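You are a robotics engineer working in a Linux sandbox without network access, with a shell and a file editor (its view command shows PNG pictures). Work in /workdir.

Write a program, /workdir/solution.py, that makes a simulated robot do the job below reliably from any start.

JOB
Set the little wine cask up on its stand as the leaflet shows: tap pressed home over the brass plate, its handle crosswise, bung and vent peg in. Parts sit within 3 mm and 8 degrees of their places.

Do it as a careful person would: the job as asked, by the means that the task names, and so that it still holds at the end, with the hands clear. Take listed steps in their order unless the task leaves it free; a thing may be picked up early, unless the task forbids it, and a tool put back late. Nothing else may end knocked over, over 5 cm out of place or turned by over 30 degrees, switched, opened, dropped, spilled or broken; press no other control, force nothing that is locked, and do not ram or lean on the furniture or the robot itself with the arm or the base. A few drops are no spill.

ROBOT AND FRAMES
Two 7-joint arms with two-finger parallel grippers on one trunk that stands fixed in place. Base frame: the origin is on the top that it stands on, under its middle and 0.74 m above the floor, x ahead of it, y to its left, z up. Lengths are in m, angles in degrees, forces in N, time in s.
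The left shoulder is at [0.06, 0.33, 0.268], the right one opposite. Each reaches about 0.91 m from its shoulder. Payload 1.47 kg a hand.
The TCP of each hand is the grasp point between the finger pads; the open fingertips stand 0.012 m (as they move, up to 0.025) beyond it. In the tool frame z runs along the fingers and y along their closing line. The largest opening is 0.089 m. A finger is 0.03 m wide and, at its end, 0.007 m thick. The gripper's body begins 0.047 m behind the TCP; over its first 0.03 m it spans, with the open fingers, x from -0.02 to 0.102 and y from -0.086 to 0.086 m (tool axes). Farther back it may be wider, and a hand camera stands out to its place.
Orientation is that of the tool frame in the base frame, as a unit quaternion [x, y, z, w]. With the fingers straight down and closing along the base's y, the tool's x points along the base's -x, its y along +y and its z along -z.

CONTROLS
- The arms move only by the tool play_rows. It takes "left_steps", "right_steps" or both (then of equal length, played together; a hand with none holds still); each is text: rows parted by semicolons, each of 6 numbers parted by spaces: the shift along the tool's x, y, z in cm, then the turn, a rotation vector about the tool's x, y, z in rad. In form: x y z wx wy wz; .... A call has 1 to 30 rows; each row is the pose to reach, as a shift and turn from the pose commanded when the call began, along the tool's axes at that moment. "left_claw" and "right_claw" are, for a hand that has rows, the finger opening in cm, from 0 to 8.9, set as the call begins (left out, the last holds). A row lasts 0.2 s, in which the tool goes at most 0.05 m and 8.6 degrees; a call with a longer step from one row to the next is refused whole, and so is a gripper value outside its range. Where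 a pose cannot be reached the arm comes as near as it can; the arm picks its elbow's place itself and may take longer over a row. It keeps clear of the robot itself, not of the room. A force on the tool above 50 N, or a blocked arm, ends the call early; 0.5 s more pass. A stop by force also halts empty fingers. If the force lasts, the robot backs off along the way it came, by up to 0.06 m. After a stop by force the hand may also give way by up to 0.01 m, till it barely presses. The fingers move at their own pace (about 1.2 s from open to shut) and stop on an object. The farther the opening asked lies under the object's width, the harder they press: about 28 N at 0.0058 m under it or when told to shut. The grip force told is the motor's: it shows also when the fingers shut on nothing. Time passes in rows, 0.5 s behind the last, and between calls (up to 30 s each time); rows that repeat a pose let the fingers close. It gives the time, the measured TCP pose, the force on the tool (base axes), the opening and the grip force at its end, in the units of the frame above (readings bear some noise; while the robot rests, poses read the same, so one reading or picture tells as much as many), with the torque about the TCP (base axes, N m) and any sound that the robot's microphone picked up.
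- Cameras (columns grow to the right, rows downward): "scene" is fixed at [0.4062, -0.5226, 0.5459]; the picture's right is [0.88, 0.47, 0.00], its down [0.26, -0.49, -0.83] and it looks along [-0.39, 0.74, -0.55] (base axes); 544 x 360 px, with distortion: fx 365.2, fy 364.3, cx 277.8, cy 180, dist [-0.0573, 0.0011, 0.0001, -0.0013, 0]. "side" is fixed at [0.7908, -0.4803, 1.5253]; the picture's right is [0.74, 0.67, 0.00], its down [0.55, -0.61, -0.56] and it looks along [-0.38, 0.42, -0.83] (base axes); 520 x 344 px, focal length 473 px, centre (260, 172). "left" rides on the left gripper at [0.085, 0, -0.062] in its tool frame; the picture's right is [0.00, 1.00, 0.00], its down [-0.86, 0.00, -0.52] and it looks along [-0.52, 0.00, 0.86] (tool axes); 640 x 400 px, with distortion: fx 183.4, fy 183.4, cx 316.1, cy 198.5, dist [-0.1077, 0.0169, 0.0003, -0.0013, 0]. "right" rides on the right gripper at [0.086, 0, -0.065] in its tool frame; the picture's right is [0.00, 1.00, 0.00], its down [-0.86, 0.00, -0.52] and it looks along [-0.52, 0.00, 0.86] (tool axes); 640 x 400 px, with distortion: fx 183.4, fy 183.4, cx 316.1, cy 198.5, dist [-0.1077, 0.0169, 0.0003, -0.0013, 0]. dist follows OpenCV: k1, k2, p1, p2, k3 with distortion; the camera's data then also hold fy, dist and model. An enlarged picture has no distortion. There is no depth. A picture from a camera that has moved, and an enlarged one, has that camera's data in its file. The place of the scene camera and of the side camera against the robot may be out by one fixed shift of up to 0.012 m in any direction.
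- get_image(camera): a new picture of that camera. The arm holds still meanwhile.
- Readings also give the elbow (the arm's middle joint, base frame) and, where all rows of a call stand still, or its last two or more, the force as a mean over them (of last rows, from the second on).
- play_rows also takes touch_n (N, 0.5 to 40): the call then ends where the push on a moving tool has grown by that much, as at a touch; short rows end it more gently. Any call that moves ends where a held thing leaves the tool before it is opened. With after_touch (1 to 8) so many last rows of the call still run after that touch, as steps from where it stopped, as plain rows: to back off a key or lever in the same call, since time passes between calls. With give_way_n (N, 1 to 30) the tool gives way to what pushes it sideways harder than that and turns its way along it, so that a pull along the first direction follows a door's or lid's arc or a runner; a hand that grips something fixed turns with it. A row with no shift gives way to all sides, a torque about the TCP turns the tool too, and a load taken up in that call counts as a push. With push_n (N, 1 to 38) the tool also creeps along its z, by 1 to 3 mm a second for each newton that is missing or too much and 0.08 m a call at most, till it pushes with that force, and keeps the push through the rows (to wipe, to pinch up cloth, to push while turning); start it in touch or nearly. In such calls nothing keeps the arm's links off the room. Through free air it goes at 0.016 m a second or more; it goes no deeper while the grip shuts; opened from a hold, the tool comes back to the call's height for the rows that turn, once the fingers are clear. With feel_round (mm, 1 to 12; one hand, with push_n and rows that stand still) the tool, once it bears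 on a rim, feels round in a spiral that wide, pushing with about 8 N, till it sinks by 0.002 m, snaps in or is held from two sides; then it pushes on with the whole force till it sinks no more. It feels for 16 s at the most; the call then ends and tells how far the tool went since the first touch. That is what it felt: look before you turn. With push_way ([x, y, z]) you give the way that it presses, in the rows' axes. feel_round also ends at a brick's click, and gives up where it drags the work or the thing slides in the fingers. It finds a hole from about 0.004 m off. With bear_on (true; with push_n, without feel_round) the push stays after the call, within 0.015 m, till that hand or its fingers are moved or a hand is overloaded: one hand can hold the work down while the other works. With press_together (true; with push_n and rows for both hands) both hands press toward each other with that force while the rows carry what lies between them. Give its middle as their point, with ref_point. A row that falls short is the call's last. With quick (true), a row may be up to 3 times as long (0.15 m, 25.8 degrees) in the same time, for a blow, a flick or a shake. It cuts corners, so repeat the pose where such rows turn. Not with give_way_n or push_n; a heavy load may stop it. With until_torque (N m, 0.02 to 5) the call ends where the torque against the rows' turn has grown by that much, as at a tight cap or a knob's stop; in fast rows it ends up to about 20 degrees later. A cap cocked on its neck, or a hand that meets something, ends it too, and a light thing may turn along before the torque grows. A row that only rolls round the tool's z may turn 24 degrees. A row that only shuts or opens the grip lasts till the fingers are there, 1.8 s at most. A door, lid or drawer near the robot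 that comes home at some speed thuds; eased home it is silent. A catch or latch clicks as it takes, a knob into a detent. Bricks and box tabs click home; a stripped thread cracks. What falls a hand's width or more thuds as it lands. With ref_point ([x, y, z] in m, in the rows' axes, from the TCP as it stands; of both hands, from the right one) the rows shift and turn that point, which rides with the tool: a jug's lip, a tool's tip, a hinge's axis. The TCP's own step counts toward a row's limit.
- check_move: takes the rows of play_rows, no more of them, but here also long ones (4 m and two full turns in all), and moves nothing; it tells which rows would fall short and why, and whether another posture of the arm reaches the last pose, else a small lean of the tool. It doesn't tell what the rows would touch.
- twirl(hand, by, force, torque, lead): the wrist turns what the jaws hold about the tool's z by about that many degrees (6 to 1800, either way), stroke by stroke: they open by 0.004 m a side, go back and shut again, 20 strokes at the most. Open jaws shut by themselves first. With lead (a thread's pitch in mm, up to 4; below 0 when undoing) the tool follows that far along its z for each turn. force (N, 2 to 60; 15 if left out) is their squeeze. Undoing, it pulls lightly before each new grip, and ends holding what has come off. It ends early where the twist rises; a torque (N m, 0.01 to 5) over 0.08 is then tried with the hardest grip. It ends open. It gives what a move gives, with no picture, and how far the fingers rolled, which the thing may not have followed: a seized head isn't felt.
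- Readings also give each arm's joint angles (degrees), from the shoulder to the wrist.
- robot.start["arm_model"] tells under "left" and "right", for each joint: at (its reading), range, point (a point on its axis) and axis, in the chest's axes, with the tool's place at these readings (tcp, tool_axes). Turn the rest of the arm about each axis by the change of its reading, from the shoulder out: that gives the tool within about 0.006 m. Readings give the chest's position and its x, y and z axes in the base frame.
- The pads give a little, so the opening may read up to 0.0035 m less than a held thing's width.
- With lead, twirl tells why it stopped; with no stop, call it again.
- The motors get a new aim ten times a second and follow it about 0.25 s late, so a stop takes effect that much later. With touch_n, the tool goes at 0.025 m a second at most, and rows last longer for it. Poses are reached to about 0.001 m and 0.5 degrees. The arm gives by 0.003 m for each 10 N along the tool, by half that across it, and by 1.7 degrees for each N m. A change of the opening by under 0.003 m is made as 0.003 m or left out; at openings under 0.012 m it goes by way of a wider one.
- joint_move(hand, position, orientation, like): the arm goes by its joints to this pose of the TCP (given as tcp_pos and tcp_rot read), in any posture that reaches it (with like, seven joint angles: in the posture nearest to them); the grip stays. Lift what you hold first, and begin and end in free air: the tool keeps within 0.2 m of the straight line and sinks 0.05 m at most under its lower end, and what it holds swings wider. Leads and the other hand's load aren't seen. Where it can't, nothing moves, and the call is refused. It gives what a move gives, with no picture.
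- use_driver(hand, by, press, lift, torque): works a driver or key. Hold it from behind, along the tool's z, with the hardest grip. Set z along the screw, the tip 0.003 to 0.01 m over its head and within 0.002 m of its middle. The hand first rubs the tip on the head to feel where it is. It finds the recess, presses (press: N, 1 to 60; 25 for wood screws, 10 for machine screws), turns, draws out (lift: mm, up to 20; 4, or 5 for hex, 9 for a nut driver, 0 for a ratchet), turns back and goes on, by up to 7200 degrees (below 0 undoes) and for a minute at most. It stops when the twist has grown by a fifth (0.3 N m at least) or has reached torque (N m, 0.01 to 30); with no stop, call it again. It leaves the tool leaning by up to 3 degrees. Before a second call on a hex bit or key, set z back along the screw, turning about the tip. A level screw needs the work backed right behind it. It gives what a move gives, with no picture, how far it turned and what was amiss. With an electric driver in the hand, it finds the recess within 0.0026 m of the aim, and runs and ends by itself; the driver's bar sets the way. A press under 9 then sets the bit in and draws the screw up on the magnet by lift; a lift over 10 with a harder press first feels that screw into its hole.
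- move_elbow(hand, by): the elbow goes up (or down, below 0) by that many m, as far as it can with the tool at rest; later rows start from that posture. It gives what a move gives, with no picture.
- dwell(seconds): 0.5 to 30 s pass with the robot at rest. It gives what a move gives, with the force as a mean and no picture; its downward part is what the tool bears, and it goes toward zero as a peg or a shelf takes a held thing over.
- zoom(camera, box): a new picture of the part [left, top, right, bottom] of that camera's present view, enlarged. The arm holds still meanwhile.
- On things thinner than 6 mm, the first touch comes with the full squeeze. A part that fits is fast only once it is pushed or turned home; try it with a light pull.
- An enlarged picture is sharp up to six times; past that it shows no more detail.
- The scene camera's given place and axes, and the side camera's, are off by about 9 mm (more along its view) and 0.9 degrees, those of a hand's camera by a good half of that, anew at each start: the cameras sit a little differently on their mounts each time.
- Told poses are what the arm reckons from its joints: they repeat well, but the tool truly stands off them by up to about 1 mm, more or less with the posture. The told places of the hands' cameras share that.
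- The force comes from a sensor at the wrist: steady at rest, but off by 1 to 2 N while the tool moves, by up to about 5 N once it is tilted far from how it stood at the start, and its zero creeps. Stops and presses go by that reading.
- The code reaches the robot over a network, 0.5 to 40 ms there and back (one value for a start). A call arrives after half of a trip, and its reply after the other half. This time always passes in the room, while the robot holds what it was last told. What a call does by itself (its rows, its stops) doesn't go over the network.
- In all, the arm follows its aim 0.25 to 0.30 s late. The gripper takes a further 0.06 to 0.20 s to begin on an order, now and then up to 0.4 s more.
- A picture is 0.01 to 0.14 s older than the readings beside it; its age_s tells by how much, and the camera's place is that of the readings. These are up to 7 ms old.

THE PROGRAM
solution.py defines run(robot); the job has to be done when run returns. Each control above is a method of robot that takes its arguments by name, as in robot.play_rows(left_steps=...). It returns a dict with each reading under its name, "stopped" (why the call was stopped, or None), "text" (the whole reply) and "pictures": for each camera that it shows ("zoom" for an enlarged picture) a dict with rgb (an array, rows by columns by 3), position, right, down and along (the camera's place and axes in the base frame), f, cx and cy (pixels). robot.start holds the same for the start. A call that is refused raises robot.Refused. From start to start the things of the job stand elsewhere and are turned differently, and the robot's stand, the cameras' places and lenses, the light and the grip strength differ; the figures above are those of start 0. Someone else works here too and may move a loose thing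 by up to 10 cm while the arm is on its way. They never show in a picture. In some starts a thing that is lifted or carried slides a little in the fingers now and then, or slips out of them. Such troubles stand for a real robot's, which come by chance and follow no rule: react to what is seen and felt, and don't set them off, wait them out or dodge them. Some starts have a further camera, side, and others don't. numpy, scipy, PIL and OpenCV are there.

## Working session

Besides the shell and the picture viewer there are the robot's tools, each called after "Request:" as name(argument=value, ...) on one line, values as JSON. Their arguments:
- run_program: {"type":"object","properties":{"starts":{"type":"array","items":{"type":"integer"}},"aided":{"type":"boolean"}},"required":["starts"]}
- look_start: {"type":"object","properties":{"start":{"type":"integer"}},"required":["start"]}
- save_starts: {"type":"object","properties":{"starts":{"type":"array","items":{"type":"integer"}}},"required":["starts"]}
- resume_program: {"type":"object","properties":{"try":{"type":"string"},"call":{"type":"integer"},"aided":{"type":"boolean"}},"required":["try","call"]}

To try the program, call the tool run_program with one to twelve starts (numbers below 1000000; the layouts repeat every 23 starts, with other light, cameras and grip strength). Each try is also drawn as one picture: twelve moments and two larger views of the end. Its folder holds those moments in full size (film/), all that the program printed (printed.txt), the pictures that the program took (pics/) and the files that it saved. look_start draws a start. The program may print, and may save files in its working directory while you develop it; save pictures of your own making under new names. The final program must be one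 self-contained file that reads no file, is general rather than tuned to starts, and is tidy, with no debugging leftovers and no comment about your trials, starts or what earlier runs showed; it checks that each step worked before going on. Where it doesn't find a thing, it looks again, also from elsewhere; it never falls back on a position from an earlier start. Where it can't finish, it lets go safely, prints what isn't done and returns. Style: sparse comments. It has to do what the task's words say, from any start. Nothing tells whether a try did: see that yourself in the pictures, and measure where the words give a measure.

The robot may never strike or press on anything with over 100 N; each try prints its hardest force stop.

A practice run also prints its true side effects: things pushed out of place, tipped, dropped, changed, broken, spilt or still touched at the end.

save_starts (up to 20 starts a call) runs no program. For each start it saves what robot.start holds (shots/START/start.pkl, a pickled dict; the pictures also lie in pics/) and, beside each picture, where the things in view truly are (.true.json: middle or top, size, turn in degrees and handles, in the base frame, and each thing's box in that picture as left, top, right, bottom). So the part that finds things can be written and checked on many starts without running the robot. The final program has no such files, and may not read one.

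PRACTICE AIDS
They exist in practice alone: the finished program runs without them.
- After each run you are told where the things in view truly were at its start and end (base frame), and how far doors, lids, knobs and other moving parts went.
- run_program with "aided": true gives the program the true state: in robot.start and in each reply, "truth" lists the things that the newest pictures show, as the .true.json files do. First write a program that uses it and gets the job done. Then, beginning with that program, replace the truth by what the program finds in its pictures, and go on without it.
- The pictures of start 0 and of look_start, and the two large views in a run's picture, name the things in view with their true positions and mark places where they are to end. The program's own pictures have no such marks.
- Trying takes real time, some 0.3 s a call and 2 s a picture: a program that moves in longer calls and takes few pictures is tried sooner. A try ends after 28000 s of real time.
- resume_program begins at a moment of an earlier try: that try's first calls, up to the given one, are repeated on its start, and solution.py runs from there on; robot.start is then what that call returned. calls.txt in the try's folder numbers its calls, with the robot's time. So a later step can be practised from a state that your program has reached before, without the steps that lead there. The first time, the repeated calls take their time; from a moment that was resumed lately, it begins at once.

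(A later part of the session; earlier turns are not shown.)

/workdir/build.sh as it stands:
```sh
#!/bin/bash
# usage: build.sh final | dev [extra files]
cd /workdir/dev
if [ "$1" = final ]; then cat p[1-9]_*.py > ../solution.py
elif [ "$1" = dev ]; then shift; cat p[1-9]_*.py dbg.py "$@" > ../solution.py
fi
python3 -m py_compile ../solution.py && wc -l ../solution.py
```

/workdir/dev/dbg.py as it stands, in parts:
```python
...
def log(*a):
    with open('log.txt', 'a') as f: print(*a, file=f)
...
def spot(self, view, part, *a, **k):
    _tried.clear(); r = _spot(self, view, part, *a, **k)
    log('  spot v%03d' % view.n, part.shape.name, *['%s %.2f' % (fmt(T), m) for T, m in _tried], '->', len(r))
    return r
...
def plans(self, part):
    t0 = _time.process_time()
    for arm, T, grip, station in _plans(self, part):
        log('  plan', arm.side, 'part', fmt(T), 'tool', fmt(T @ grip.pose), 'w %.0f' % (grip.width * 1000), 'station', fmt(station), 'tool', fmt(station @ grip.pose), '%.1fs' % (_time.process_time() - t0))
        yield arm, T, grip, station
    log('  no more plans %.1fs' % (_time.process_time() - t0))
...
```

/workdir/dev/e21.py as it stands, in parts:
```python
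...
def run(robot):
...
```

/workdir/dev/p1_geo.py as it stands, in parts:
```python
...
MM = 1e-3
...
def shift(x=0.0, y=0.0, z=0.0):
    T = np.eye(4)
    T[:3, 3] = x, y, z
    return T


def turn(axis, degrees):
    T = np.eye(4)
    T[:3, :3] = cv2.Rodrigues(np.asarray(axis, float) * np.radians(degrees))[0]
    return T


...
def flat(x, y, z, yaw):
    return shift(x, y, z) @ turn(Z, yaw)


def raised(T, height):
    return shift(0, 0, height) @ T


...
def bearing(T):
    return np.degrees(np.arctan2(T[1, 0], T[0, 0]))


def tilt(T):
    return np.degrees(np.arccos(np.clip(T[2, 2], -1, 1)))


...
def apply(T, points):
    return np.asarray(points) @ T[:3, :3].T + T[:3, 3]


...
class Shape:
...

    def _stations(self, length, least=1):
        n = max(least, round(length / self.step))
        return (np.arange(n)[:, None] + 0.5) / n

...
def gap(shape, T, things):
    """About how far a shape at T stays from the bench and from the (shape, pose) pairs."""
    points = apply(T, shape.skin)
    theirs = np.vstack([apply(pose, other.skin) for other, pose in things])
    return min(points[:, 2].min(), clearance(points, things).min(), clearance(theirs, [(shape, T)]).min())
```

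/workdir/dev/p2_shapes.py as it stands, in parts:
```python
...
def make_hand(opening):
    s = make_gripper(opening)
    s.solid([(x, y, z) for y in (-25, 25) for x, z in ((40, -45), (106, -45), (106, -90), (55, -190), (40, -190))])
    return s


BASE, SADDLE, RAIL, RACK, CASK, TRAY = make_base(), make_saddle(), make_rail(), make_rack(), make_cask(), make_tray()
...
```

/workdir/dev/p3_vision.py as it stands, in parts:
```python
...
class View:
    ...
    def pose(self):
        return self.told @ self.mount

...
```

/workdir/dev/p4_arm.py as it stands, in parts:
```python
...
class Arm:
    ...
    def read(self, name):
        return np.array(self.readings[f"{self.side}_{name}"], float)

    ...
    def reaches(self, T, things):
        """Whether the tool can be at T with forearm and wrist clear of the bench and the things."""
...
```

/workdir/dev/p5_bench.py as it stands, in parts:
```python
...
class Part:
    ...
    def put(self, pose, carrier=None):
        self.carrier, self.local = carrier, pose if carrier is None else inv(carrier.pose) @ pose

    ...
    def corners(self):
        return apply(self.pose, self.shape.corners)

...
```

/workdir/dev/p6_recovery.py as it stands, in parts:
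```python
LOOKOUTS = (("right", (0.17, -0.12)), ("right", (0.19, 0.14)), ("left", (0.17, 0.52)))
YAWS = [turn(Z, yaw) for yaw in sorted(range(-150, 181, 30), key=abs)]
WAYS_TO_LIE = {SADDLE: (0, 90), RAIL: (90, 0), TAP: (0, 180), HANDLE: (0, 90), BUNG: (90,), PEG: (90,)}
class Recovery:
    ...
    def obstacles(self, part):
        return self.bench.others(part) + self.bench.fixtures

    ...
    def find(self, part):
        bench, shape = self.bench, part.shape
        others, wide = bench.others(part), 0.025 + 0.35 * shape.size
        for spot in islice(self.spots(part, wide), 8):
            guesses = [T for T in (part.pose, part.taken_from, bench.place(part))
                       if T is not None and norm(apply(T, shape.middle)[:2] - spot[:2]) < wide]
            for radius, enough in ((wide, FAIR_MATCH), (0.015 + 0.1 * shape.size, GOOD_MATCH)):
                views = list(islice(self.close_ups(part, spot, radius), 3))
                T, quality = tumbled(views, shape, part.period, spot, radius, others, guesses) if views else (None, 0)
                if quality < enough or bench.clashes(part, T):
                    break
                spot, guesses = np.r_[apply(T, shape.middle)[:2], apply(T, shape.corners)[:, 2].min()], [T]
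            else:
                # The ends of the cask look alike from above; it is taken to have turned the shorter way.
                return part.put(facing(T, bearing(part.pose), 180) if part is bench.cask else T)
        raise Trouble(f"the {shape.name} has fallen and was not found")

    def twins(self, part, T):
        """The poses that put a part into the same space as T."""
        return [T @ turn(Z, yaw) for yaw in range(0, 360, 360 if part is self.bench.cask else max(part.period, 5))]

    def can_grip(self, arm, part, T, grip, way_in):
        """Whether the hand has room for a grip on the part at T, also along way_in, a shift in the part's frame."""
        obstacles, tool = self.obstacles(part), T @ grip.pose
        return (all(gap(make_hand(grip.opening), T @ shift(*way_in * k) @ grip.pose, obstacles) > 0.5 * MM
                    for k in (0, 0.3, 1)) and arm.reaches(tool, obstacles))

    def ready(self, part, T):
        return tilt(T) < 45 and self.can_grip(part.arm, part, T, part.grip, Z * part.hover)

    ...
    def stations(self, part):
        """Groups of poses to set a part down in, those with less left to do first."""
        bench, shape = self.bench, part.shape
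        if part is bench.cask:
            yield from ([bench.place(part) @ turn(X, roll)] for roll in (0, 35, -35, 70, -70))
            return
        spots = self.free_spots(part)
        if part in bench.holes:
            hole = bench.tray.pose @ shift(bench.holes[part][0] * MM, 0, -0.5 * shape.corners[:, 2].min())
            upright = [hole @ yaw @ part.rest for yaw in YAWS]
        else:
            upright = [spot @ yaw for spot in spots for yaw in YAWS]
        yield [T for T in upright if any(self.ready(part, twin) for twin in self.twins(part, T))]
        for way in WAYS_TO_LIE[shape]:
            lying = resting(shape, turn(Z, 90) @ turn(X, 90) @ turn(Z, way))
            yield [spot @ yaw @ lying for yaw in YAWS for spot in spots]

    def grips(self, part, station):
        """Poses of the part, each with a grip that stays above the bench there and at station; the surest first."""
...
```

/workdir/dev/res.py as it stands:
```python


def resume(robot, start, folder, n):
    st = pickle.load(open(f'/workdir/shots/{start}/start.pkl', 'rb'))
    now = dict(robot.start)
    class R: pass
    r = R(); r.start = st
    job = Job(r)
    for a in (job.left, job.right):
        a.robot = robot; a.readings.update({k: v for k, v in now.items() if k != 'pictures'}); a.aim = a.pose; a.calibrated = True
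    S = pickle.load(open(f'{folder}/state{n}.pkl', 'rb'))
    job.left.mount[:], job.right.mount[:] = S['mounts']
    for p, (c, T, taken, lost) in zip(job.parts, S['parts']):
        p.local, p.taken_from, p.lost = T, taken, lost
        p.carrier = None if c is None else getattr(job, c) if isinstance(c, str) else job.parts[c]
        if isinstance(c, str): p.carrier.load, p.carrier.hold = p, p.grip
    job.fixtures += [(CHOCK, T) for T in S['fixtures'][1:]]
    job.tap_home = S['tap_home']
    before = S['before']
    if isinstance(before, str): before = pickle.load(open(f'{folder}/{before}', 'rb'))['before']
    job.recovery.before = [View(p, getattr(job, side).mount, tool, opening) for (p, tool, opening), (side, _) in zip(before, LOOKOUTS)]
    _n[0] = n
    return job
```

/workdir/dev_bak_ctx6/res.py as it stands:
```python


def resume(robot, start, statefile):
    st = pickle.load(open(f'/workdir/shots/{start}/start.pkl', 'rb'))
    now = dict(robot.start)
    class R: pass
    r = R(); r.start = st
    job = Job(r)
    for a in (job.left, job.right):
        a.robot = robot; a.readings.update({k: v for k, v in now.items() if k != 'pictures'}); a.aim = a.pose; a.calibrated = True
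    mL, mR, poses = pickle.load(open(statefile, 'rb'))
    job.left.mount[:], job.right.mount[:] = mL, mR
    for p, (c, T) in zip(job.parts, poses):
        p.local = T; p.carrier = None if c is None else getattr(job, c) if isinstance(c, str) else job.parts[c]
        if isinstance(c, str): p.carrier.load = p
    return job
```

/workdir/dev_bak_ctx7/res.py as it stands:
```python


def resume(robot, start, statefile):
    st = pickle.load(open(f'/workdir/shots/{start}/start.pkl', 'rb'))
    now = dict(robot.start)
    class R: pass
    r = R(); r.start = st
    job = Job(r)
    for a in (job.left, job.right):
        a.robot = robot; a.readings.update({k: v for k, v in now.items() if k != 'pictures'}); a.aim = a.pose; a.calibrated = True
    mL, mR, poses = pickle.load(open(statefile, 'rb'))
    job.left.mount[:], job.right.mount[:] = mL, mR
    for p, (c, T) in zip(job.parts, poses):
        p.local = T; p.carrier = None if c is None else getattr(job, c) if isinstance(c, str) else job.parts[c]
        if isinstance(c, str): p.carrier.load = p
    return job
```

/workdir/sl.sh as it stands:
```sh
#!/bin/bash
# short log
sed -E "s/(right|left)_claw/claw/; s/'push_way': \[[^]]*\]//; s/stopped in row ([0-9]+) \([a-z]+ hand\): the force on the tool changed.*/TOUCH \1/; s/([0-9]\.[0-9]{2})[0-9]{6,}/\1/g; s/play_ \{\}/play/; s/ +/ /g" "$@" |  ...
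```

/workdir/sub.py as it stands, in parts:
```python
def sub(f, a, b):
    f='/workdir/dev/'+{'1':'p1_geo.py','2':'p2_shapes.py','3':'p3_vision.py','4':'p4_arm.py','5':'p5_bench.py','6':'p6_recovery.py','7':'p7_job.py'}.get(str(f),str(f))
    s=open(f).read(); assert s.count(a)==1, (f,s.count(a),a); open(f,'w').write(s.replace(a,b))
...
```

```bash
cd /workdir; for s in 3 14; do echo "--- $s"; grep -E "DROPPED|RESULT|tumbled|plan|^!!|MISS|GAP|EXC|>> (find|pick|set_down|overview)" runs/028_start$s/log.txt | ./sl.sh | cut -c1-215; done
```

```text
--- 3
>> overview #49
DROPPED saddle above (205.8 -113.3 76.6 | yaw -85.08 tilt 4.11)
>> find saddle #71
 tumbled saddle views [76, 80, 84] spot [ 206.85 -115.47 0. ] r 57 -> (161.1 -90.3 20.4 | yaw -114.49 tilt 89.97) x-axis [-0.41 -0.91 -0. ] m 0.90 13.3s
 tumbled saddle views [88, 92, 96] spot [ 192.04 -104.41 14.16] r 24 -> (161.1 -90.7 20.7 | yaw 65.42 tilt 90.15) x-axis [ 0.42 0.91 -0. ] m 0.86 11.7s
>> pick_up saddle #96
 plan right part (161.1 -90.7 20.7 | yaw -114.58 tilt 90.15) tool (192.2 -133.9 44.4 | yaw -24.64 tilt 139.85) w 39 station (324.4 -180.0 0.0 | yaw 0.00 tilt 0.00) tool (350.8 -203.8 46.3 | yaw 90.00 tilt 130.00) 20
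>> set_down #107
>> find saddle #123
 tumbled saddle views [128, 132, 136] spot [ 324.32 -179.86 0. ] r 57 -> (324.8 -179.9 -0.5 | yaw -0.23 tilt 0.08) x-axis [ 1. -0. 0.] m 0.90 15.1s
 tumbled saddle views [140, 144, 148] spot [ 324.82 -179.84 -0.52] r 24 -> (324.9 -179.8 -0.4 | yaw -0.20 tilt 0.29) x-axis [ 1. -0. 0.] m 0.81 13.5s
RESULT ok saddle calls 71-165 205s
!! take the fingers did not close square on the rail
>> find rail #172
 tumbled rail views [177, 181, 185] spot [261.65 -73.52 0. ] r 66 -> (254.1 -146.7 -1.1 | yaw -94.43 tilt 0.69) x-axis [-0.08 -1. 0.01] m 0.62 12.2s
 tumbled rail views [189, 193, 197] spot [ 254.22 -146.6 -1.61] r 27 -> (253.5 -164.7 -0.2 | yaw -94.51 tilt 0.16) x-axis [-0.08 -1. -0. ] m 0.90 9.3s
>> pick_up rail #197
 plan right part (253.5 -164.7 -0.2 | yaw 85.49 tilt 0.16) tool (255.7 -136.8 27.8 | yaw 85.49 tilt 179.84) w 12 station (324.4 -80.0 0.0 | yaw 0.00 tilt 0.00) tool (352.4 -80.0 27.9 | yaw 0.00 tilt 180.00) 4.0s
>> set_down #207
>> find rail #223
 tumbled rail views [228, 232, 236] spot [324.69 -79.82 0. ] r 66 -> (325.4 -80.5 0.1 | yaw -179.92 tilt 0.51) x-axis [-1. -0. 0.] m 0.86 12.9s
 tumbled rail views [240, 244, 248] spot [325.44 -80.4 -0.14] r 27 -> (325.4 -80.1 -0.9 | yaw -0.01 tilt 0.36) x-axis [ 1. -0. -0.] m 0.85 10.2s
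RESULT ok rail calls 172-265 182s
DROPPED tap above (233.6 370.4 112.3 | yaw 89.29 tilt 6.01)
>> find tap #276
 tumbled tap views [281, 285, 289] spot [234.17 350.82 16.9 ] r 45 -> (181.1 342.2 28.6 | yaw 111.33 tilt 10.64) x-axis [-0.36 0.93 0.1 ] m 0.46 15.4s
 tumbled tap views [293, 297, 301] spot [186.8 323.97 -0.86] r 21 -> (180.5 344.6 13.2 | yaw 106.40 tilt 173.20) x-axis [-0.28 0.95 0.12] m 0.77 13.9s
>> pick_up tap #301
 plan left part (180.5 344.6 13.2 | yaw 106.40 tilt 173.20) tool (196.8 344.9 49.9 | yaw 18.92 tilt 158.50) w 10 station (325.9 542.6 9.0 | yaw 30.00 tilt 90.00) tool (307.4 574.7 24.4 | yaw -60.00 tilt 110.00) 1.1s
>> set_down #311
>> find tap #323
 tumbled tap views [329, 333, 337] spot [305.08 540.53 0. ] r 45 -> (327.5 546.9 8.8 | yaw 34.30 tilt 92.28) x-axis [0.83 0.56 0. ] m 0.79 17.4s
 tumbled tap views [341, 345, 349] spot [306.17 542.63 -0.71] r 21 -> (327.3 547.1 8.5 | yaw 34.12 tilt 91.82) x-axis [ 0.83 0.56 -0. ] m 0.65 15.6s
>> pick_up tap #349
 plan left part (327.3 547.1 8.5 | yaw 34.12 tilt 91.82) tool (310.5 536.3 27.5 | yaw -55.93 tilt 153.17) w 58 station (224.4 366.4 45.5 | yaw -30.30 tilt 2.10) tool (216.6 392.8 45.1 | yaw -115.79 tilt 114.94) 1.3s
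>> set_down #359
>> find tap #377
 tumbled tap views [382, 386, 390] spot [207.84 375.38 18.42] r 45 -> (223.4 367.2 29.5 | yaw -30.92 tilt 6.63) x-axis [ 0.85 -0.51 0.11] m 0.78 15.0s
 tumbled tap views [394, 398, 402] spot [207.01 376.68 0.12] r 21 -> (223.3 367.1 30.0 | yaw -30.80 tilt 6.26) x-axis [ 0.85 -0.51 0.11] m 0.75 15.5s
RESULT ok tap calls 276-419 314s
--- 14
>> overview #49
DROPPED saddle transit (166.6 -2.2 65.5 | yaw -78.87 tilt 3.04)
>> find saddle #74
 tumbled saddle views [79, 83, 87] spot [168.27 -1.68 19.44] r 57 -> (149.4 -46.2 4.8 | yaw 176.64 tilt 66.42) x-axis [-1. 0.06 -0.06] m 0.89 14.1s
 tumbled saddle views [91, 95, 99] spot [150.45 -15.1 -2.15] r 24 -> (149.7 -46.1 5.3 | yaw 176.59 tilt 66.25) x-axis [-1. 0.06 -0.07] m 0.89 13.4s
>> pick_up saddle #99
 plan right part (149.7 -46.1 5.3 | yaw 176.59 tilt 66.25) tool (175.3 -14.8 47.3 | yaw 85.50 tilt 163.39) w 39 station (255.5 -220.0 0.0 | yaw 0.00 tilt 0.00) tool (229.1 -196.2 46.3 | yaw -90.00 tilt 130.00) 23.3s
>> set_down #109
>> find saddle #126
 tumbled saddle views [131, 135, 139] spot [ 255.31 -220.42 0. ] r 57 -> (255.0 -220.1 -0.9 | yaw 0.47 tilt 0.04) x-axis [1. 0.01 0. ] m 0.88 15.6s
 tumbled saddle views [143, 147, 151] spot [ 255.03 -220.08 -0.9 ] r 24 -> (254.8 -220.1 -1.1 | yaw 0.49 tilt 0.15) x-axis [ 1. 0.01 -0. ] m 0.82 13.6s
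RESULT ok saddle calls 74-168 210s
DROPPED rail above (237.1 -97.6 26.1 | yaw 108.00 tilt 2.75)
>> find rail #178
 tumbled rail views [183, 187, 191] spot [236.67 -97.4 0. ] r 66 -> (238.6 -96.8 4.9 | yaw -76.14 tilt 94.39) x-axis [ 0.24 -0.97 -0. ] m 0.87 12.2s
 tumbled rail views [195, 199, 203] spot [248.28 -94.43 -2.92] r 27 -> (238.9 -96.5 4.2 | yaw 103.90 tilt 90.14) x-axis [-0.24 0.97 -0. ] m 0.86 9.9s
>> pick_up rail #203
 no more plans 15.2s
!! pick_up no grip was found for the rail as it lies
!! set_up no grip was found for the rail as it lies
RESULT fail rail calls 178-203 no grip was found for the rail as it lies [([248.0, -93.0, 6.0], 104.0, 90)]
DROPPED tap transit (210.8 333.8 111.0 | yaw 96.12 tilt 8.33)
>> find tap #219
 tumbled tap views [224, 228, 232] spot [211.74 314.19 0. ] r 45 -> (245.7 333.6 9.8 | yaw 57.06 tilt 91.73) x-axis [0.54 0.84 0. ] m 0.81 16.3s
 tumbled tap views [236, 240, 244] spot [227.7 321.46 0.4 ] r 21 -> (245.8 333.6 9.3 | yaw 57.03 tilt 91.33) x-axis [ 0.54 0.84 -0.01] m 0.75 15.7s
>> pick_up tap #244
 plan left part (245.8 333.6 9.3 | yaw 57.03 tilt 91.33) tool (240.3 313.5 24.5 | yaw -32.98 tilt 178.61) w 58 station (264.0 360.0 9.0 | yaw 90.00 tilt 90.00) tool (270.0 340.0 24.2 | yaw 0.00 tilt 180.00) 14.0s
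>> set_down #254
>> find tap #269
 tumbled tap views [274, 278, 282] spot [255.37 340.11 0. ] r 45 -> (263.7 359.7 8.9 | yaw 90.45 tilt 91.93) x-axis [-0.01 1. -0.01] m 0.81 15.8s
 tumbled tap views [286, 290, 294] spot [255.34 339.68 -0.47] r 21 -> (263.8 359.9 9.5 | yaw 90.37 tilt 92.69) x-axis [-0.01 1. -0.01] m 0.74 14.4s
>> pick_up tap #294
 plan left part (263.8 359.9 9.5 | yaw 90.37 tilt 92.69) tool (255.7 340.0 25.3 | yaw -179.65 tilt 177.28) w 58 station (264.0 380.0 9.0 | yaw 90.00 tilt 90.00) tool (255.0 360.0 24.2 | yaw 180.00 tilt 180.00) 26.1s
>> set_down #304
>> find tap #319
 tumbled tap views [324, 328, 332] spot [255.17 360.06 0. ] r 45 -> (264.0 380.9 9.1 | yaw 90.66 tilt 92.09) x-axis [-0.01 1. -0.01] m 0.86 16.8s
 tumbled tap views [336, 340, 344] spot [255.72 360.81 -0.3 ] r 21 -> (264.5 380.9 9.5 | yaw 90.59 tilt 91.63) x-axis [-0.01 1. -0. ] m 0.77 13.7s
>> pick_up tap #344
 plan left part (264.5 380.9 9.5 | yaw 90.59 tilt 91.63) tool (265.1 360.9 24.7 | yaw -179.42 tilt 178.37) w 58 station (264.0 400.0 9.0 | yaw 90.00 tilt 90.00) tool (264.0 380.0 24.2 | yaw 180.00 tilt 180.00) 29.6s
>> set_down #354
>> find tap #370
 tumbled tap views [375, 379, 383] spot [255.64 380.25 0. ] r 45 -> (264.6 400.6 9.4 | yaw 90.53 tilt 91.11) x-axis [-0.01 1. -0. ] m 0.86 16.4s
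 tumbled tap views [387, 391, 395] spot [256.29 380.57 0.18] r 21 -> (264.8 400.8 9.1 | yaw 90.75 tilt 92.69) x-axis [-0.01 1. 0. ] m 0.68 13.9s
>> pick_up tap #395
 plan left part (264.8 400.8 9.1 | yaw 90.75 tilt 92.69) tool (271.7 380.8 23.9 | yaw 0.76 tilt 177.30) w 58 station (264.0 420.0 9.0 | yaw 90.00 tilt 90.00) tool (270.0 400.0 24.2 | yaw 0.00 tilt 180.00) 21.8s
 EXC #405 left play_rows (271.7 380.3 43.8 | yaw 0.69 tilt 178.73) the tap left the fingers | stopped in row 8 (left hand): the held thing left the tool; the commanded pose is now the measured o thud
!! pick_up the tap left the fingers
!! set_up the tap left the fingers
RESULT fail tap calls 219-405 the tap left the fingers [([254.0, 381.0, 9.0], 8.0, 90)]
```

```bash
cd /workdir; cat dev/lib.py | head -40; ls runs/028_start14/state*; cat > dev/off.py <<'EOF'
"""offline harness: the job's state from a run, without a robot"""
import os, pickle, time, glob, sys
os.environ['OMP_NUM_THREADS'] = os.environ['OPENBLAS_NUM_THREADS'] = '1'
_src = ''.join(open(f).read() for f in sorted(glob.glob('/workdir/dev/p[1-9]_*.py')))
exec(compile(_src, 'sol', 'exec'))
_n = [0]
exec(open('/workdir/dev/res.py').read())
np.set_printoptions(precision=2, suppress=True, linewidth=200)
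def fmt(T): return '(%.1f %.1f %.1f | yaw %.0f tilt %.0f)' % (*(T[:3, 3] * 1000), bearing(T), tilt(T))
class Fake: start = {}
def state(run, n):
    start = int(run.split('start')[1].split('_')[0])
    return resume(Fake, start % 23, '/workdir/runs/' + run, n)
EOF
cat > dev/o1.py <<'EOF'
from off import *
job = state('028_start14', 178); R = job.recovery
part = job.rail; part.put(flat(.2389, -.0965, .0055, 103.9) @ turn(X, 90)); print(fmt(part.pose), apply(part.pose, RAIL.middle))
if apply(part.pose, RAIL.middle)[0] < .2389: part.put(flat(.2389, -.0965, .0055, 103.9) @ turn(X, -90))
for stations in R.stations(part):
    t = time.time(); grips = R.grips(part, stations[0]) if stations else []
    print('stations', len(stations), fmt(stations[0]), 'grips', len(grips), '%.1f' % (time.time() - t))
    for T, g in grips[:12]:
        itself = [(part.shape, shift(0, 0, 1))]
        print('  ', fmt(T @ g.pose), fmt(stations[0] @ g.pose), g.width, 'self %.1f' % (1000 * gap(make_hand(g.opening), raised(g.pose, 1), itself)),
              'gap %.1f' % (1000 * gap(make_hand(g.opening), T @ g.pose, R.obstacles(part))), [a.reaches(T @ g.pose, R.obstacles(part)) for a in (job.right, job.left)])
EOF
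cd dev; python3 o1.py
```

```text
import sys,json,glob,os,time
sys.path.insert(0,'/workdir')
from mont import mont
for _f in ('p1_geo','p2_shapes','p3_vision','p4_arm'): exec(compile(open(f'/workdir/dev/{_f}.py').read(),_f,'exec'))
np.set_printoptions(precision=4,suppress=True,linewidth=150)
def load(f):
    d=json.load(open(f[:-4]+'.json')); d['rgb']=cv2.imread(f)[:,:,::-1].copy(); return d
CAM={'left':(0.085,-0.062),'right':(0.086,-0.065)}
def vw(f,mount,opening=None,hand='right'):
    v=View(load(f),mount); v.rgb=load(f)['rgb']
    if opening is not None:
        C=shift(CAM[hand][0],0,CAM[hand][1]); C[:3,:3]=np.array([[0,1,0],[-.857,0,-.515],[-.515,0,.857]]).T
        v.tool=v.told@inv(C); v.hand=[(make_gripper(opening),v.tool)]
    return v
def draw(v,items,others=(),sc=1):
    im=cv2.resize(v.rgb,None,fx=sc,fy=sc,interpolation=cv2.INTER_CUBIC)
    for s,T in items:
        uv,n=v.trace(s,T,others)[:2]
        if not len(uv): continue
        o,st=v.nearest_edges(uv,n,2)
        for u,a,b in zip(uv,o,st):
            cv2.circle(im,tuple(int(round(((c+0.5)*sc-0.5)*16)) for c in u),16,(0,255,0) if abs(a)<1.2 and b>.3 else (255,0,255),-1,cv2.LINE_AA,4)
    return im
def fmt(T): return '(%.1f %.1f %.1f | yaw %.2f tilt %.2f)'%(*(T[:3,3]*1000),bearing(T),tilt(T))
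def fitdims(make,g0,views,T,sigma,others=(),gs=1.0,reaches=(8,6,4,3,2,2,2)):
    g=np.array(g0,float); g0=g.copy(); T0=T
    for reach in reaches:
        s=make(g); rows=[]
        alts=[make(g+np.eye(len(g))[k]*1e-3) for k in range(len(g))]
        for v in views:
            eye=apply(inv(T),v.pose[:3,3]); P,D=s.edges(eye)
            uv,n,part=v.trace(s,T,others)
            if not len(uv): continue
            alluv=v.project(apply(T,P)); idx=[np.argmin(norm(alluv-u,axis=1)) for u in uv]
            Jg=[]
            for a in alts:
                Q=a.edges(eye)[0]
                Jg.append(((v.project(apply(T,Q[idx]))-uv)*n).sum(1)/1e-3*gs if len(Q)==len(P) else np.zeros(len(uv)))
            rows.append(np.column_stack([*v.nearest_edges(uv,n,reach),np.einsum('ni,nij->nj',n,part)*sigma,np.array(Jg).T]))
        rows=np.vstack(rows); o,st,J=rows[:,0],rows[:,1],rows[:,2:]; x=np.zeros(J.shape[1])
runs/028_start14/state178.pkl
runs/028_start14/state219.pkl
runs/028_start14/state49.pkl
runs/028_start14/state61.pkl
runs/028_start14/state74.pkl
(238.9 -96.5 5.5 | yaw 104 tilt 90) [ 0.25 -0.09  0.01]
stations 36 (275.5 -100.0 0.0 | yaw 0 tilt 0) grips 0 0.1
stations 60 (265.5 -100.0 58.0 | yaw 135 tilt 90) grips 18 0.1
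   (247.2 -88.4 29.8 | yaw -76 tilt 165) (275.5 -75.7 52.1 | yaw -90 tilt 105) 0.02 self 6.0 gap 2.2 [np.True_, np.False_]
   (241.9 -67.0 29.8 | yaw -76 tilt 165) (275.5 -75.7 30.1 | yaw -90 tilt 105) 0.02 self 6.0 gap 2.2 [np.True_, np.False_]
   (252.5 -109.7 29.8 | yaw -76 tilt 165) (275.5 -75.7 74.1 | yaw -90 tilt 105) 0.02 self 6.0 gap -8.2 [np.True_, np.False_]
   (244.7 -78.5 29.8 | yaw 104 tilt 165) (275.5 -124.3 74.1 | yaw 90 tilt 105) 0.02 self 6.0 gap 2.2 [np.True_, np.False_]
   (250.0 -99.8 29.8 | yaw 104 tilt 165) (275.5 -124.3 52.1 | yaw 90 tilt 105) 0.02 self 6.0 gap 2.2 [np.True_, np.False_]
   (242.4 -69.1 30.3 | yaw -76 tilt 160) (275.5 -75.2 32.2 | yaw -90 tilt 110) 0.02 self 6.0 gap 1.9 [np.True_, np.False_]
   (255.3 -121.2 29.8 | yaw 104 tilt 165) (275.5 -124.3 30.1 | yaw 90 tilt 105) 0.02 self 6.0 gap 2.2 [np.True_, np.False_]
   (253.0 -111.8 30.3 | yaw -76 tilt 160) (275.5 -75.2 76.2 | yaw -90 tilt 110) 0.02 self 6.0 gap -15.1 [np.False_, np.False_]
   (249.5 -97.7 30.3 | yaw 104 tilt 160) (275.5 -124.8 54.2 | yaw 90 tilt 110) 0.02 self 6.0 gap 1.9 [np.True_, np.True_]
   (247.7 -90.5 30.3 | yaw -76 tilt 160) (275.5 -75.2 54.2 | yaw -90 tilt 110) 0.02 self 6.0 gap 1.9 [np.True_, np.False_]
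   (254.8 -119.1 30.3 | yaw 104 tilt 160) (275.5 -124.8 32.2 | yaw 90 tilt 110) 0.02 self 6.0 gap 1.9 [np.True_, np.False_]
   (248.2 -92.6 30.5 | yaw -76 tilt 155) (275.5 -75.0 56.4 | yaw -90 tilt 115) 0.02 self 6.0 gap -4.7 [np.True_, np.False_]
stations 60 (265.5 -100.0 6.0 | yaw 90 tilt 90) grips 138 0.1
   (240.4 -61.1 27.5 | yaw -76 tilt 180) (275.5 -66.0 28.0 | yaw -90 tilt 180) 0.02 self 6.0 gap 3.0 [np.True_, np.True_]
   (243.3 -72.7 27.5 | yaw 104 tilt 180) (275.5 -78.0 28.0 | yaw 90 tilt 180) 0.02 self 6.0 gap 3.0 [np.True_, np.True_]
   (246.4 -85.4 27.5 | yaw 104 tilt 180) (275.5 -91.0 28.0 | yaw 90 tilt 180) 0.02 self 6.0 gap 3.0 [np.True_, np.True_]
   (251.0 -103.8 27.5 | yaw 104 tilt 180) (275.5 -110.0 28.0 | yaw 90 tilt 180) 0.02 self 6.0 gap 3.0 [np.True_, np.False_]
   (250.8 -102.8 27.5 | yaw 104 tilt 180) (275.5 -109.0 28.0 | yaw 90 tilt 180) 0.02 self 6.0 gap 3.0 [np.True_, np.False_]
   (241.2 -64.0 27.5 | yaw 104 tilt 180) (275.5 -69.0 28.0 | yaw 90 tilt 180) 0.02 self 6.0 gap 3.0 [np.True_, np.True_]
   (245.5 -81.5 27.5 | yaw 104 tilt 180) (275.5 -87.0 28.0 | yaw 90 tilt 180) 0.02 self 6.0 gap 3.0 [np.True_, np.True_]
   (247.2 -88.3 27.5 | yaw -76 tilt 180) (275.5 -94.0 28.0 | yaw -90 tilt 180) 0.02 self 6.0 gap 3.0 [np.True_, np.False_]
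   (251.5 -105.7 27.5 | yaw -76 tilt 180) (275.5 -112.0 28.0 | yaw -90 tilt 180) 0.02 self 6.0 gap 3.0 [np.True_, np.False_]
   (252.5 -109.6 27.5 | yaw 104 tilt 180) (275.5 -116.0 28.0 | yaw 90 tilt 180) 0.02 self 6.0 gap 3.0 [np.True_, np.False_]
   (250.0 -99.9 27.5 | yaw 104 tilt 180) (275.5 -106.0 28.0 | yaw 90 tilt 180) 0.02 self 6.0 gap 3.0 [np.True_, np.False_]
   (241.9 -66.9 27.5 | yaw 104 tilt 180) (275.5 -72.0 28.0 | yaw 90 tilt 180) 0.02 self 6.0 gap 3.0 [np.True_, np.True_]
```

```bash
cd /workdir/dev; cat > o1.py <<'EOF'
from off import *
job = state('028_start14', 178); R = job.recovery
part = job.rail; part.put(flat(.2389, -.0965, .0042, 103.9) @ turn(X, 90.14))
print([(s.name, fmt(T)) for s, T in R.obstacles(part)])
t=time.time()
for p in islice(R.plans(part), 3): print(p[0].side, fmt(p[1] @ p[2].pose), fmt(p[3]), time.time()-t)
for stations in R.stations(part):
    t = time.time(); grips = R.grips(part, stations[0]) if stations else []
    print('stations', len(stations), fmt(stations[0]), 'grips', len(grips), '%.1f' % (time.time() - t))
    for T, g in grips[:4]:
        w = -0.05 * g.pose[:3, 2]
        print('  ', fmt(T @ g.pose), [round(1000*gap(make_hand(g.opening), T @ shift(*w * k) @ g.pose, R.obstacles(part)),1) for k in (0,.3,1)], R.can_grip(job.right, part, T, g, w),
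          ''.join('+' if R.can_grip(job.right, part, s, g, w) else 'g' if gap(make_hand(g.opening), s @ g.pose, R.obstacles(part)) < .0005 else 'r' for s in stations))
EOF
python3 o1.py
```

```text
[('base', '(168.8 109.5 0.0 | yaw 78 tilt 0)'), ('rack', '(125.5 -121.3 -0.4 | yaw -90 tilt 0)'), ('tray', '(175.1 446.0 0.5 | yaw 90 tilt 0)'), ('saddle', '(255.5 -219.6 -1.2 | yaw -180 tilt 0)'), ('saddle', '(90.5 -121.3 -0.6 | yaw -90 tilt 0)'), ('cask', '(10.5 149.0 57.4 | yaw 90 tilt 0)'), ('tap', '(174.9 366.0 31.1 | yaw 90 tilt 2)'), ('handle', '(175.1 421.0 18.5 | yaw 90 tilt 0)'), ('bung', '(175.3 476.0 18.5 | yaw 90 tilt 0)'), ('vent peg', '(175.4 526.0 18.4 | yaw 90 tilt 0)'), ('surroundings', '(0.0 0.0 0.0 | yaw 0 tilt 0)'), ('chock', '(10.7 149.0 -0.6 | yaw 90 tilt 0)')]
stations 36 (275.5 -100.0 0.0 | yaw 0 tilt 0) grips 0 0.1
stations 60 (265.5 -100.0 58.0 | yaw 135 tilt 90) grips 0 0.1
stations 60 (265.5 -100.0 6.0 | yaw 90 tilt 90) grips 0 0.2
```

```bash
cd /workdir/dev; cat > o2.py <<'EOF'
from off import *
job = state('028_start14', 219); R = job.recovery
job.rail.put(flat(.24,-.09,0,100)); job.rail.lost=False
part = job.tap; part.put(flat(.2638, .3599, .0095, 90.37) @ turn(X, 92))
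hole = job.tray.pose @ shift(-.08, 0, -0.5 * part.shape.corners[:, 2].min())
up = [hole @ yaw @ part.rest for yaw in YAWS]
obs = R.obstacles(part)
print('ready', [(int(round(bearing(T))), R.ready(part, T)) for T in up])
grips = R.grips(part, up[0]); print(len(grips))
itself = [(part.shape, shift(0, 0, 1))]
for T, g in grips[:8]:
    w = -0.05 * g.pose[:3, 2]
    print('  ', fmt(T @ g.pose), g.width, 'self %.1f' % (1000 * gap(make_hand(g.opening), raised(g.pose, 1), itself)), [R.can_grip(a, part, T, g, w) for a in (job.left, job.right)], 'lean %.0f' % (180 - tilt(up[0] @ g.pose)))
    print('     ', [(int(round(bearing(s))), round(1000 * min(gap(make_hand(g.opening), s @ shift(*w * k) @ g.pose, obs) for k in (0, .3, 1)), 1), ''.join('+' if a.reaches(s @ g.pose, obs) else '-' for a in (job.left, job.right))) for s in up])
EOF
python3 o2.py | sed 's/np.float64//g; s/np.True_/T/g; s/np.False_/F/g; s/False/F/g; s/True/T/g'
```

```text
ready [(90, F), (60, T), (120, F), (30, T), (150, F), (0, F), (180, F), (-30, F), (-150, F), (-60, F), (-120, F), (-90, F)]
103
   (259.8 339.9 26.7 | yaw 0 tilt 163) 0.058 self 4.0 [T, T] lean 75
      [(90, (-70.7), '--'), (60, (-69.6), '--'), (120, (-69.4), '--'), (30, (-39.7), '--'), (150, (-47.4), '--'), (0, (-10.6), '--'), (180, (-14.4), '--'), (-30, (-11.4), '+-'), (-150, (1.5), '-+'), (-60, (-4.6), '--'), (-120, (1.5), '-+'), (-90, (-5.2), '--')]
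   (261.3 339.9 27.0 | yaw 0 tilt 158) 0.058 self 4.0 [T, F] lean 70
      [(90, (-71.9), '--'), (60, (-70.5), '--'), (120, (-69.7), '--'), (30, (-41.2), '--'), (150, (-49.3), '--'), (0, (-10.9), '+-'), (180, (-15.0), '--'), (-30, (-5.0), '+-'), (-150, (1.8), '-+'), (-60, (-4.6), '+-'), (-120, (1.8), '-+'), (-90, (-5.2), '--')]
   (262.8 339.9 27.1 | yaw 0 tilt 153) 0.058 self 4.0 [T, F] lean 65
      [(90, (-69.1), '--'), (60, (-71.1), '--'), (120, (-70.2), '--'), (30, (-42.6), '--'), (150, (-51.0), '--'), (0, (-11.1), '+-'), (180, (-15.7), '++'), (-30, (1.1), '+-'), (-150, (2.3), '++'), (-60, (-4.6), '+-'), (-120, (2.3), '++'), (-90, (-5.2), '+-')]
   (261.8 339.9 28.4 | yaw 0 tilt 158) 0.058 self 4.0 [T, F] lean 70
      [(90, (-72.4), '--'), (60, (-71.3), '--'), (120, (-71.1), '--'), (30, (-40.2), '--'), (150, (-48.7), '--'), (0, (-10.1), '+-'), (180, (-14.8), '--'), (-30, (-5.0), '+-'), (-150, (2.3), '-+'), (-60, (-4.6), '+-'), (-120, (2.3), '-+'), (-90, (-5.2), '--')]
   (260.2 339.9 28.1 | yaw 0 tilt 163) 0.058 self 4.0 [T, T] lean 75
      [(90, (-70.9), '--'), (60, (-71.0), '--'), (120, (-69.1), '--'), (30, (-39.0), '--'), (150, (-46.8), '--'), (0, (-9.8), '--'), (180, (-14.1), '--'), (-30, (-11.4), '+-'), (-150, (1.9), '-+'), (-60, (-4.6), '--'), (-120, (1.9), '-+'), (-90, (-5.2), '--')]
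   (263.1 339.9 27.2 | yaw 0 tilt 163) 0.058 self 4.0 [T, T] lean 75
      [(90, (-70.3), '--'), (60, (-70.3), '--'), (120, (-68.8), '--'), (30, (-39.3), '--'), (150, (-47.2), '--'), (0, (-10.1), '--'), (180, (-14.4), '--'), (-30, (-8.4), '+-'), (-150, (4.4), '-+'), (-60, (-4.6), '--'), (-120, (4.8), '-+'), (-90, (-5.2), '--')]
   (264.6 339.9 27.2 | yaw 0 tilt 158) 0.058 self 4.0 [T, F] lean 70
      [(90, (-72.2), '--'), (60, (-70.9), '--'), (120, (-70.1), '--'), (30, (-40.9), '--'), (150, (-49.2), '--'), (0, (-10.5), '+-'), (180, (-15.0), '-+'), (-30, (-2.0), '+-'), (-150, (5.2), '-+'), (-60, (-4.6), '+-'), (-120, (5.2), '-+'), (-90, (-5.2), '+-')]
   (244.9 359.8 31.4 | yaw 0 tilt 158) 0.01 self 1.7 [T, F] lean 70
      [(90, (-66.6), '--'), (60, (-43.5), '--'), (120, (-70.7), '--'), (30, (-17.4), '--'), (150, (-53.0), '--'), (0, (-18.5), '--'), (180, (-17.1), '--'), (-30, (-18.1), '+-'), (-150, (-8.5), '-+'), (-60, (-8.9), '--'), (-120, (-8.7), '-+'), (-90, (-8.7), '--')]
```

```bash
cd /workdir; cat sub.py; python3 - <<'EOF'
from sub import *
sub(6, '''        if part in bench.holes:
            hole = bench.tray.pose @ shift(bench.holes[part][0] * MM, 0, -0.5 * shape.corners[:, 2].min())
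            upright = [hole @ yaw @ part.rest for yaw in YAWS]
        else:
            upright = [spot @ yaw for spot in spots for yaw in YAWS]
        yield [T for T in upright if any(self.ready(part, twin) for twin in self.twins(part, T))]
''', '''        if part in bench.holes:
            hole = bench.tray.pose @ shift(bench.holes[part][0] * MM, 0, -0.5 * shape.corners[:, 2].min())
            upright = [hole @ yaw @ part.rest for yaw in YAWS]
        else:
            upright = [spot @ yaw for spot in spots for yaw in YAWS[::2]]
        yield [T for T in upright if any(self.ready(part, twin) for twin in self.twins(part, T))]
        if part is bench.tap and tilt(part.pose) > 45:
            yield upright
''')
sub(6, 'YAWS = [turn(Z, yaw) for yaw in sorted(range(-150, 181, 30), key=abs)]', 'YAWS = [turn(Z, yaw) for yaw in sorted(range(-165, 181, 15), key=abs)]')
sub(6, '''            else:
                # The ends''', '''            else:
                T = raised(T, max(0, -spot[2]))
                # The ends''')
sub(6, "yield [spot @ yaw @ lying for yaw in YAWS for spot in spots]", "yield [spot @ yaw @ lying for yaw in YAWS[::2] for spot in spots]")
EOF
cd dev; cat > o3.py <<'EOF'
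from off import *
import cProfile
job = state('028_start14', 219); R = job.recovery
job.rail.put(flat(.24,-.09,0,100)); job.rail.lost=False
part = job.tap; part.put(flat(.2638, .3599, .0095, 90.37) @ turn(X, 92))
def f():
    t=time.time()
    for p in islice(R.plans(part), 3): print(p[0].side, fmt(p[1] @ p[2].pose), fmt(p[3]), fmt(p[3] @ p[2].pose), time.time()-t)
cProfile.run('f()', 'prof')
import pstats; pstats.Stats('prof').sort_stats('cumtime').print_stats(12)
EOF
python3 o3.py | cut -c1-150
```

```text
def sub(f, a, b):
    f='/workdir/dev/'+{'1':'p1_geo.py','2':'p2_shapes.py','3':'p3_vision.py','4':'p4_arm.py','5':'p5_bench.py','6':'p6_recovery.py','7':'p7_job.py'}.get(str(f),str(f))
    s=open(f).read(); assert s.count(a)==1, (f,s.count(a),a); open(f,'w').write(s.replace(a,b))
def between(f, a, b, new):
    f='/workdir/dev/'+{'1':'p1_geo.py','2':'p2_shapes.py','3':'p3_vision.py','4':'p4_arm.py','5':'p5_bench.py','6':'p6_recovery.py','7':'p7_job.py'}.get(str(f),str(f))
    s=open(f).read(); i=s.index(a); j=s.index(b,i) if b else len(s); open(f,'w').write(s[:i]+new+s[j:])
left (261.5 339.9 31.2 | yaw 0 tilt 153) (174.9 366.1 45.6 | yaw -15 tilt 2) (161.2 392.1 43.1 | yaw -101 tilt 115) 7.12894868850708
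left (263.4 339.9 31.3 | yaw 0 tilt 148) (174.9 366.1 45.6 | yaw -15 tilt 2) (161.3 392.3 45.0 | yaw -102 tilt 120) 8.923209190368652
left (265.3 339.9 31.3 | yaw 0 tilt 143) (174.9 366.1 45.6 | yaw -15 tilt 2) (161.4 392.3 46.9 | yaw -102 tilt 125) 9.1665198802948
Tue Dec 29 19:15:43 2026    prof

         3994798 function calls (3993475 primitive calls) in 9.167 seconds

   Ordered by: cumulative time
   List reduced from 292 to 12 due to restriction <12>

   ncalls  tottime  percall  cumtime  percall filename:lineno(function)
        1    0.000    0.000    9.167    9.167 {built-in method builtins.exec}
        1    0.000    0.000    9.167    9.167 <string>:1(<module>)
        1    0.000    0.000    9.167    9.167 /workdir/dev/o3.py:6(f)
        4    0.002    0.000    9.166    2.292 sol:1310(plans)
      265    0.004    0.000    8.975    0.034 sol:1256(can_grip)
      413    0.012    0.000    4.727    0.011 sol:262(gap)
     2129    0.002    0.000    4.660    0.002 {built-in method builtins.all}
      630    0.011    0.000    4.640    0.007 sol:1259(<genexpr>)
      875    0.031    0.000    4.407    0.005 sol:254(clearance)
       50    0.002    0.000    4.325    0.086 sol:847(reaches)
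       50    0.002    0.000    4.251    0.085 sol:832(posture)
```

```bash
cd /workdir; ls -l --time-style=full-iso runs/028_start3/{solution.py,log.txt} runs/028_start14/{solution.py,log.txt} | cut -c30-; echo '["rail","tap","handle","bung","peg"]' > dev/which.json; ./build.sh dev e21.py
```

```text
0 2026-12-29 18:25:54.786314019 +0000 runs/028_start14/log.txt
6 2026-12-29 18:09:23.356848952 +0000 runs/028_start14/solution.py
7 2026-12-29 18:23:33.563359986 +0000 runs/028_start3/log.txt
6 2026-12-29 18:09:23.578304229 +0000 runs/028_start3/solution.py
1913 ../solution.py
```

Request:
run_program(starts=[14,5,0,7], aided=true)

```text
start 14: the program ran to its end; ended at 1037 s after 500 calls; force stops 0; side effects: none; picture: runs/029_start14/film.png
truly, at the start (base frame, m): cask stand base middle [0.168, 0.109, 0.01], turned 78.0 degrees; cask saddle middle [0.16, -0.12, 0.034], turned 90.0 degrees; cask saddle middle [0.09, -0.12, 0.034], turned 90.0 degrees; notched rail middle [0.242, -0.092, 0.01], turned 110.0 degrees; little wine cask middle [0.01, 0.15, 0.07], turned -180.0 degrees; tap handle middle [0.175, 0.42, 0.02], turned -180.0 degrees; wooden bung middle [0.175, 0.475, 0.018], turned 90.0 degrees; vent peg middle [0.175, 0.525, 0.019], turned 90.0 degrees; brass tap middle [0.175, 0.345, 0.022], turned -180.0 degrees
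truly, at the end (base frame, m): cask stand base middle [0.168, 0.109, 0.01], turned 78.0 degrees; cask saddle middle [0.16, -0.12, 0.034], turned 90.0 degrees; cask saddle middle [0.09, -0.12, 0.034], turned 90.0 degrees; notched rail middle [0.193, 0.023, 0.03], turned 145.0 degrees; little wine cask middle [0.01, 0.15, 0.07], turned -180.0 degrees; tap handle middle [0.21, 0.324, 0.007], turned 171.0 degrees; wooden bung middle [0.278, 0.507, 0.013], turned -94.0 degrees; vent peg middle [0.209, 0.435, 0.006], turned 158.0 degrees; brass tap middle [0.17, 0.305, 0.02], turned 168.0 degrees

start 5: the program ran to its end; ended at 1350 s after 675 calls; force stops 0; side effects: none; picture: runs/029_start5/film.png
truly, at the start (base frame, m): cask stand base middle [0.228, 0.136, 0.01], turned 78.0 degrees; cask saddle middle [0.21, -0.12, 0.034], turned 90.0 degrees; cask saddle middle [0.14, -0.12, 0.034], turned 90.0 degrees; notched rail middle [0.335, -0.137, 0.01], turned 78.0 degrees; little wine cask middle [0.06, 0.15, 0.07], turned 180.0 degrees; tap handle middle [0.225, 0.42, 0.02], turned -180.0 degrees; wooden bung middle [0.225, 0.475, 0.018], turned 90.0 degrees; vent peg middle [0.225, 0.525, 0.019], turned 90.0 degrees; brass tap middle [0.225, 0.345, 0.022], turned -180.0 degrees
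truly, at the end (base frame, m):

start 0: the program ran to its end; ended at 873 s after 431 calls; force stops 0; side effects: none; picture: runs/029_start0/film.png
truly, at the start (base frame, m): cask stand base middle [0.208, 0.118, 0.01], turned 80.0 degrees; cask saddle middle [0.16, -0.12, 0.034], turned 90.0 degrees; cask saddle middle [0.09, -0.12, 0.034], turned 90.0 degrees; notched rail middle [0.278, -0.101, 0.01], turned 78.0 degrees; little wine cask middle [0.01, 0.15, 0.07], turned 180.0 degrees; tap handle middle [0.175, 0.42, 0.02], turned -180.0 degrees; wooden bung middle [0.175, 0.475, 0.018], turned 90.0 degrees; vent peg middle [0.175, 0.525, 0.019], turned 90.0 degrees; brass tap middle [0.175, 0.345, 0.022], turned -180.0 degrees
truly, at the end (base frame, m): cask stand base middle [0.208, 0.118, 0.01], turned 80.0 degrees; cask saddle middle [0.16, -0.12, 0.034], turned 90.0 degrees; cask saddle middle [0.09, -0.12, 0.034], turned 90.0 degrees; notched rail middle [0.212, -0.047, 0.01], turned 145.0 degrees; little wine cask middle [0.01, 0.15, 0.07], turned 180.0 degrees; tap handle middle [0.136, 0.392, 0.007], turned 10.0 degrees; wooden bung middle [0.18, 0.475, 0.027], turned -90.0 degrees; vent peg middle [0.207, 0.438, 0.006], turned 179.0 degrees; brass tap middle [0.102, 0.398, 0.009], turned 13.0 degrees

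start 7: the program ran to its end; ended at 1362 s after 660 calls; force stops 0; side effects: none; picture: runs/029_start7/film.png
truly, at the start (base frame, m): cask stand base middle [0.222, 0.122, 0.01], turned 77.0 degrees; cask saddle middle [0.21, -0.12, 0.034], turned 90.0 degrees; cask saddle middle [0.14, -0.12, 0.034], turned 90.0 degrees; notched rail middle [0.297, -0.095, 0.01], turned 81.0 degrees; little wine cask middle [0.06, 0.15, 0.07], turned -180.0 degrees; tap handle middle [0.225, 0.42, 0.02], turned -180.0 degrees; wooden bung middle [0.225, 0.475, 0.018], turned 90.0 degrees; vent peg middle [0.225, 0.525, 0.019], turned 90.0 degrees; brass tap middle [0.225, 0.345, 0.022], turned -180.0 degrees
truly, at the end (base frame, m):
```

```bash
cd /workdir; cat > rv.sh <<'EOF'
#!/bin/bash
# recovery log digest
for d in "$@"; do echo "--- $d"; grep -E "DROPPED|RESULT|tumbled|plan|^!! (find|pick|set_down|take|put)|MISS|GAP|EXC|>> (overview)" runs/$d/log.txt | ./sl.sh | sed -E 's/ views \[([0-9]+)[^]]*\]/ v\1/; s/x-axis \[[^]]*\] //; s/([0-9])\.[0-9]+([] )])/\1\2/g; s/ \| / /g' | cut -c1-170; done
EOF
chmod +x rv.sh; grep -h RESULT runs/029_*/log.txt | cut -c1-170
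```

```text
RESULT ok rail calls 74-116 88s
RESULT fail tap calls 127-189 no grip was found for the tap as it lies [([103.0, 397.0, 9.0], 17.0, 90)]
RESULT fail handle calls 204-252 no grip was found for the handle as it lies [([136.0, 392.0, 7.0], 10.0, 103)]
RESULT fail bung calls 267-382 the left arm refused: it found no way there; nothing moved [([180.0, 475.0, 202.0], -90.0, 87)]
RESULT fail vent peg calls 402-427 no grip was found for the vent peg as it lies [([207.0, 438.0, 6.0], 179.0, 88)]
RESULT ok rail calls 74-114 86s
RESULT fail tap calls 125-191 the tap left the fingers [([172.0, 305.0, 20.0], 168.0, 83)]
RESULT fail handle calls 207-300 no grip was found for the handle as it lies [([210.0, 324.0, 7.0], 171.0, 103)]
RESULT fail bung calls 315-457 the bung has fallen and was not found [([278.0, 507.0, 13.0], -94.0, 180)]
RESULT fail vent peg calls 472-497 no grip was found for the vent peg as it lies [([209.0, 435.0, 6.0], 158.0, 88)]
RESULT ok rail calls 75-221 292s
RESULT fail tap calls 232-368 the left arm refused: it found no way there; nothing moved [([205.0, 371.0, 77.0], 76.0, 85)]
RESULT fail handle calls 378-537 the fingers did not close square on the handle [([215.0, 419.0, 28.0], -177.0, 49)]
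RESULT fail bung calls 551-628 no grip was found for the bung as it lies []
RESULT fail vent peg calls 648-673 no grip was found for the vent peg as it lies []
RESULT ok rail calls 73-222 293s
RESULT fail tap calls 233-357 the left arm refused: it found no way there; nothing moved [([263.0, 280.0, 201.0], 176.0, 90)]
RESULT ok handle calls 378-420 100s
RESULT fail bung calls 432-601 no grip was found for the bung as it lies []
RESULT ok vent peg calls 613-655 90s
```

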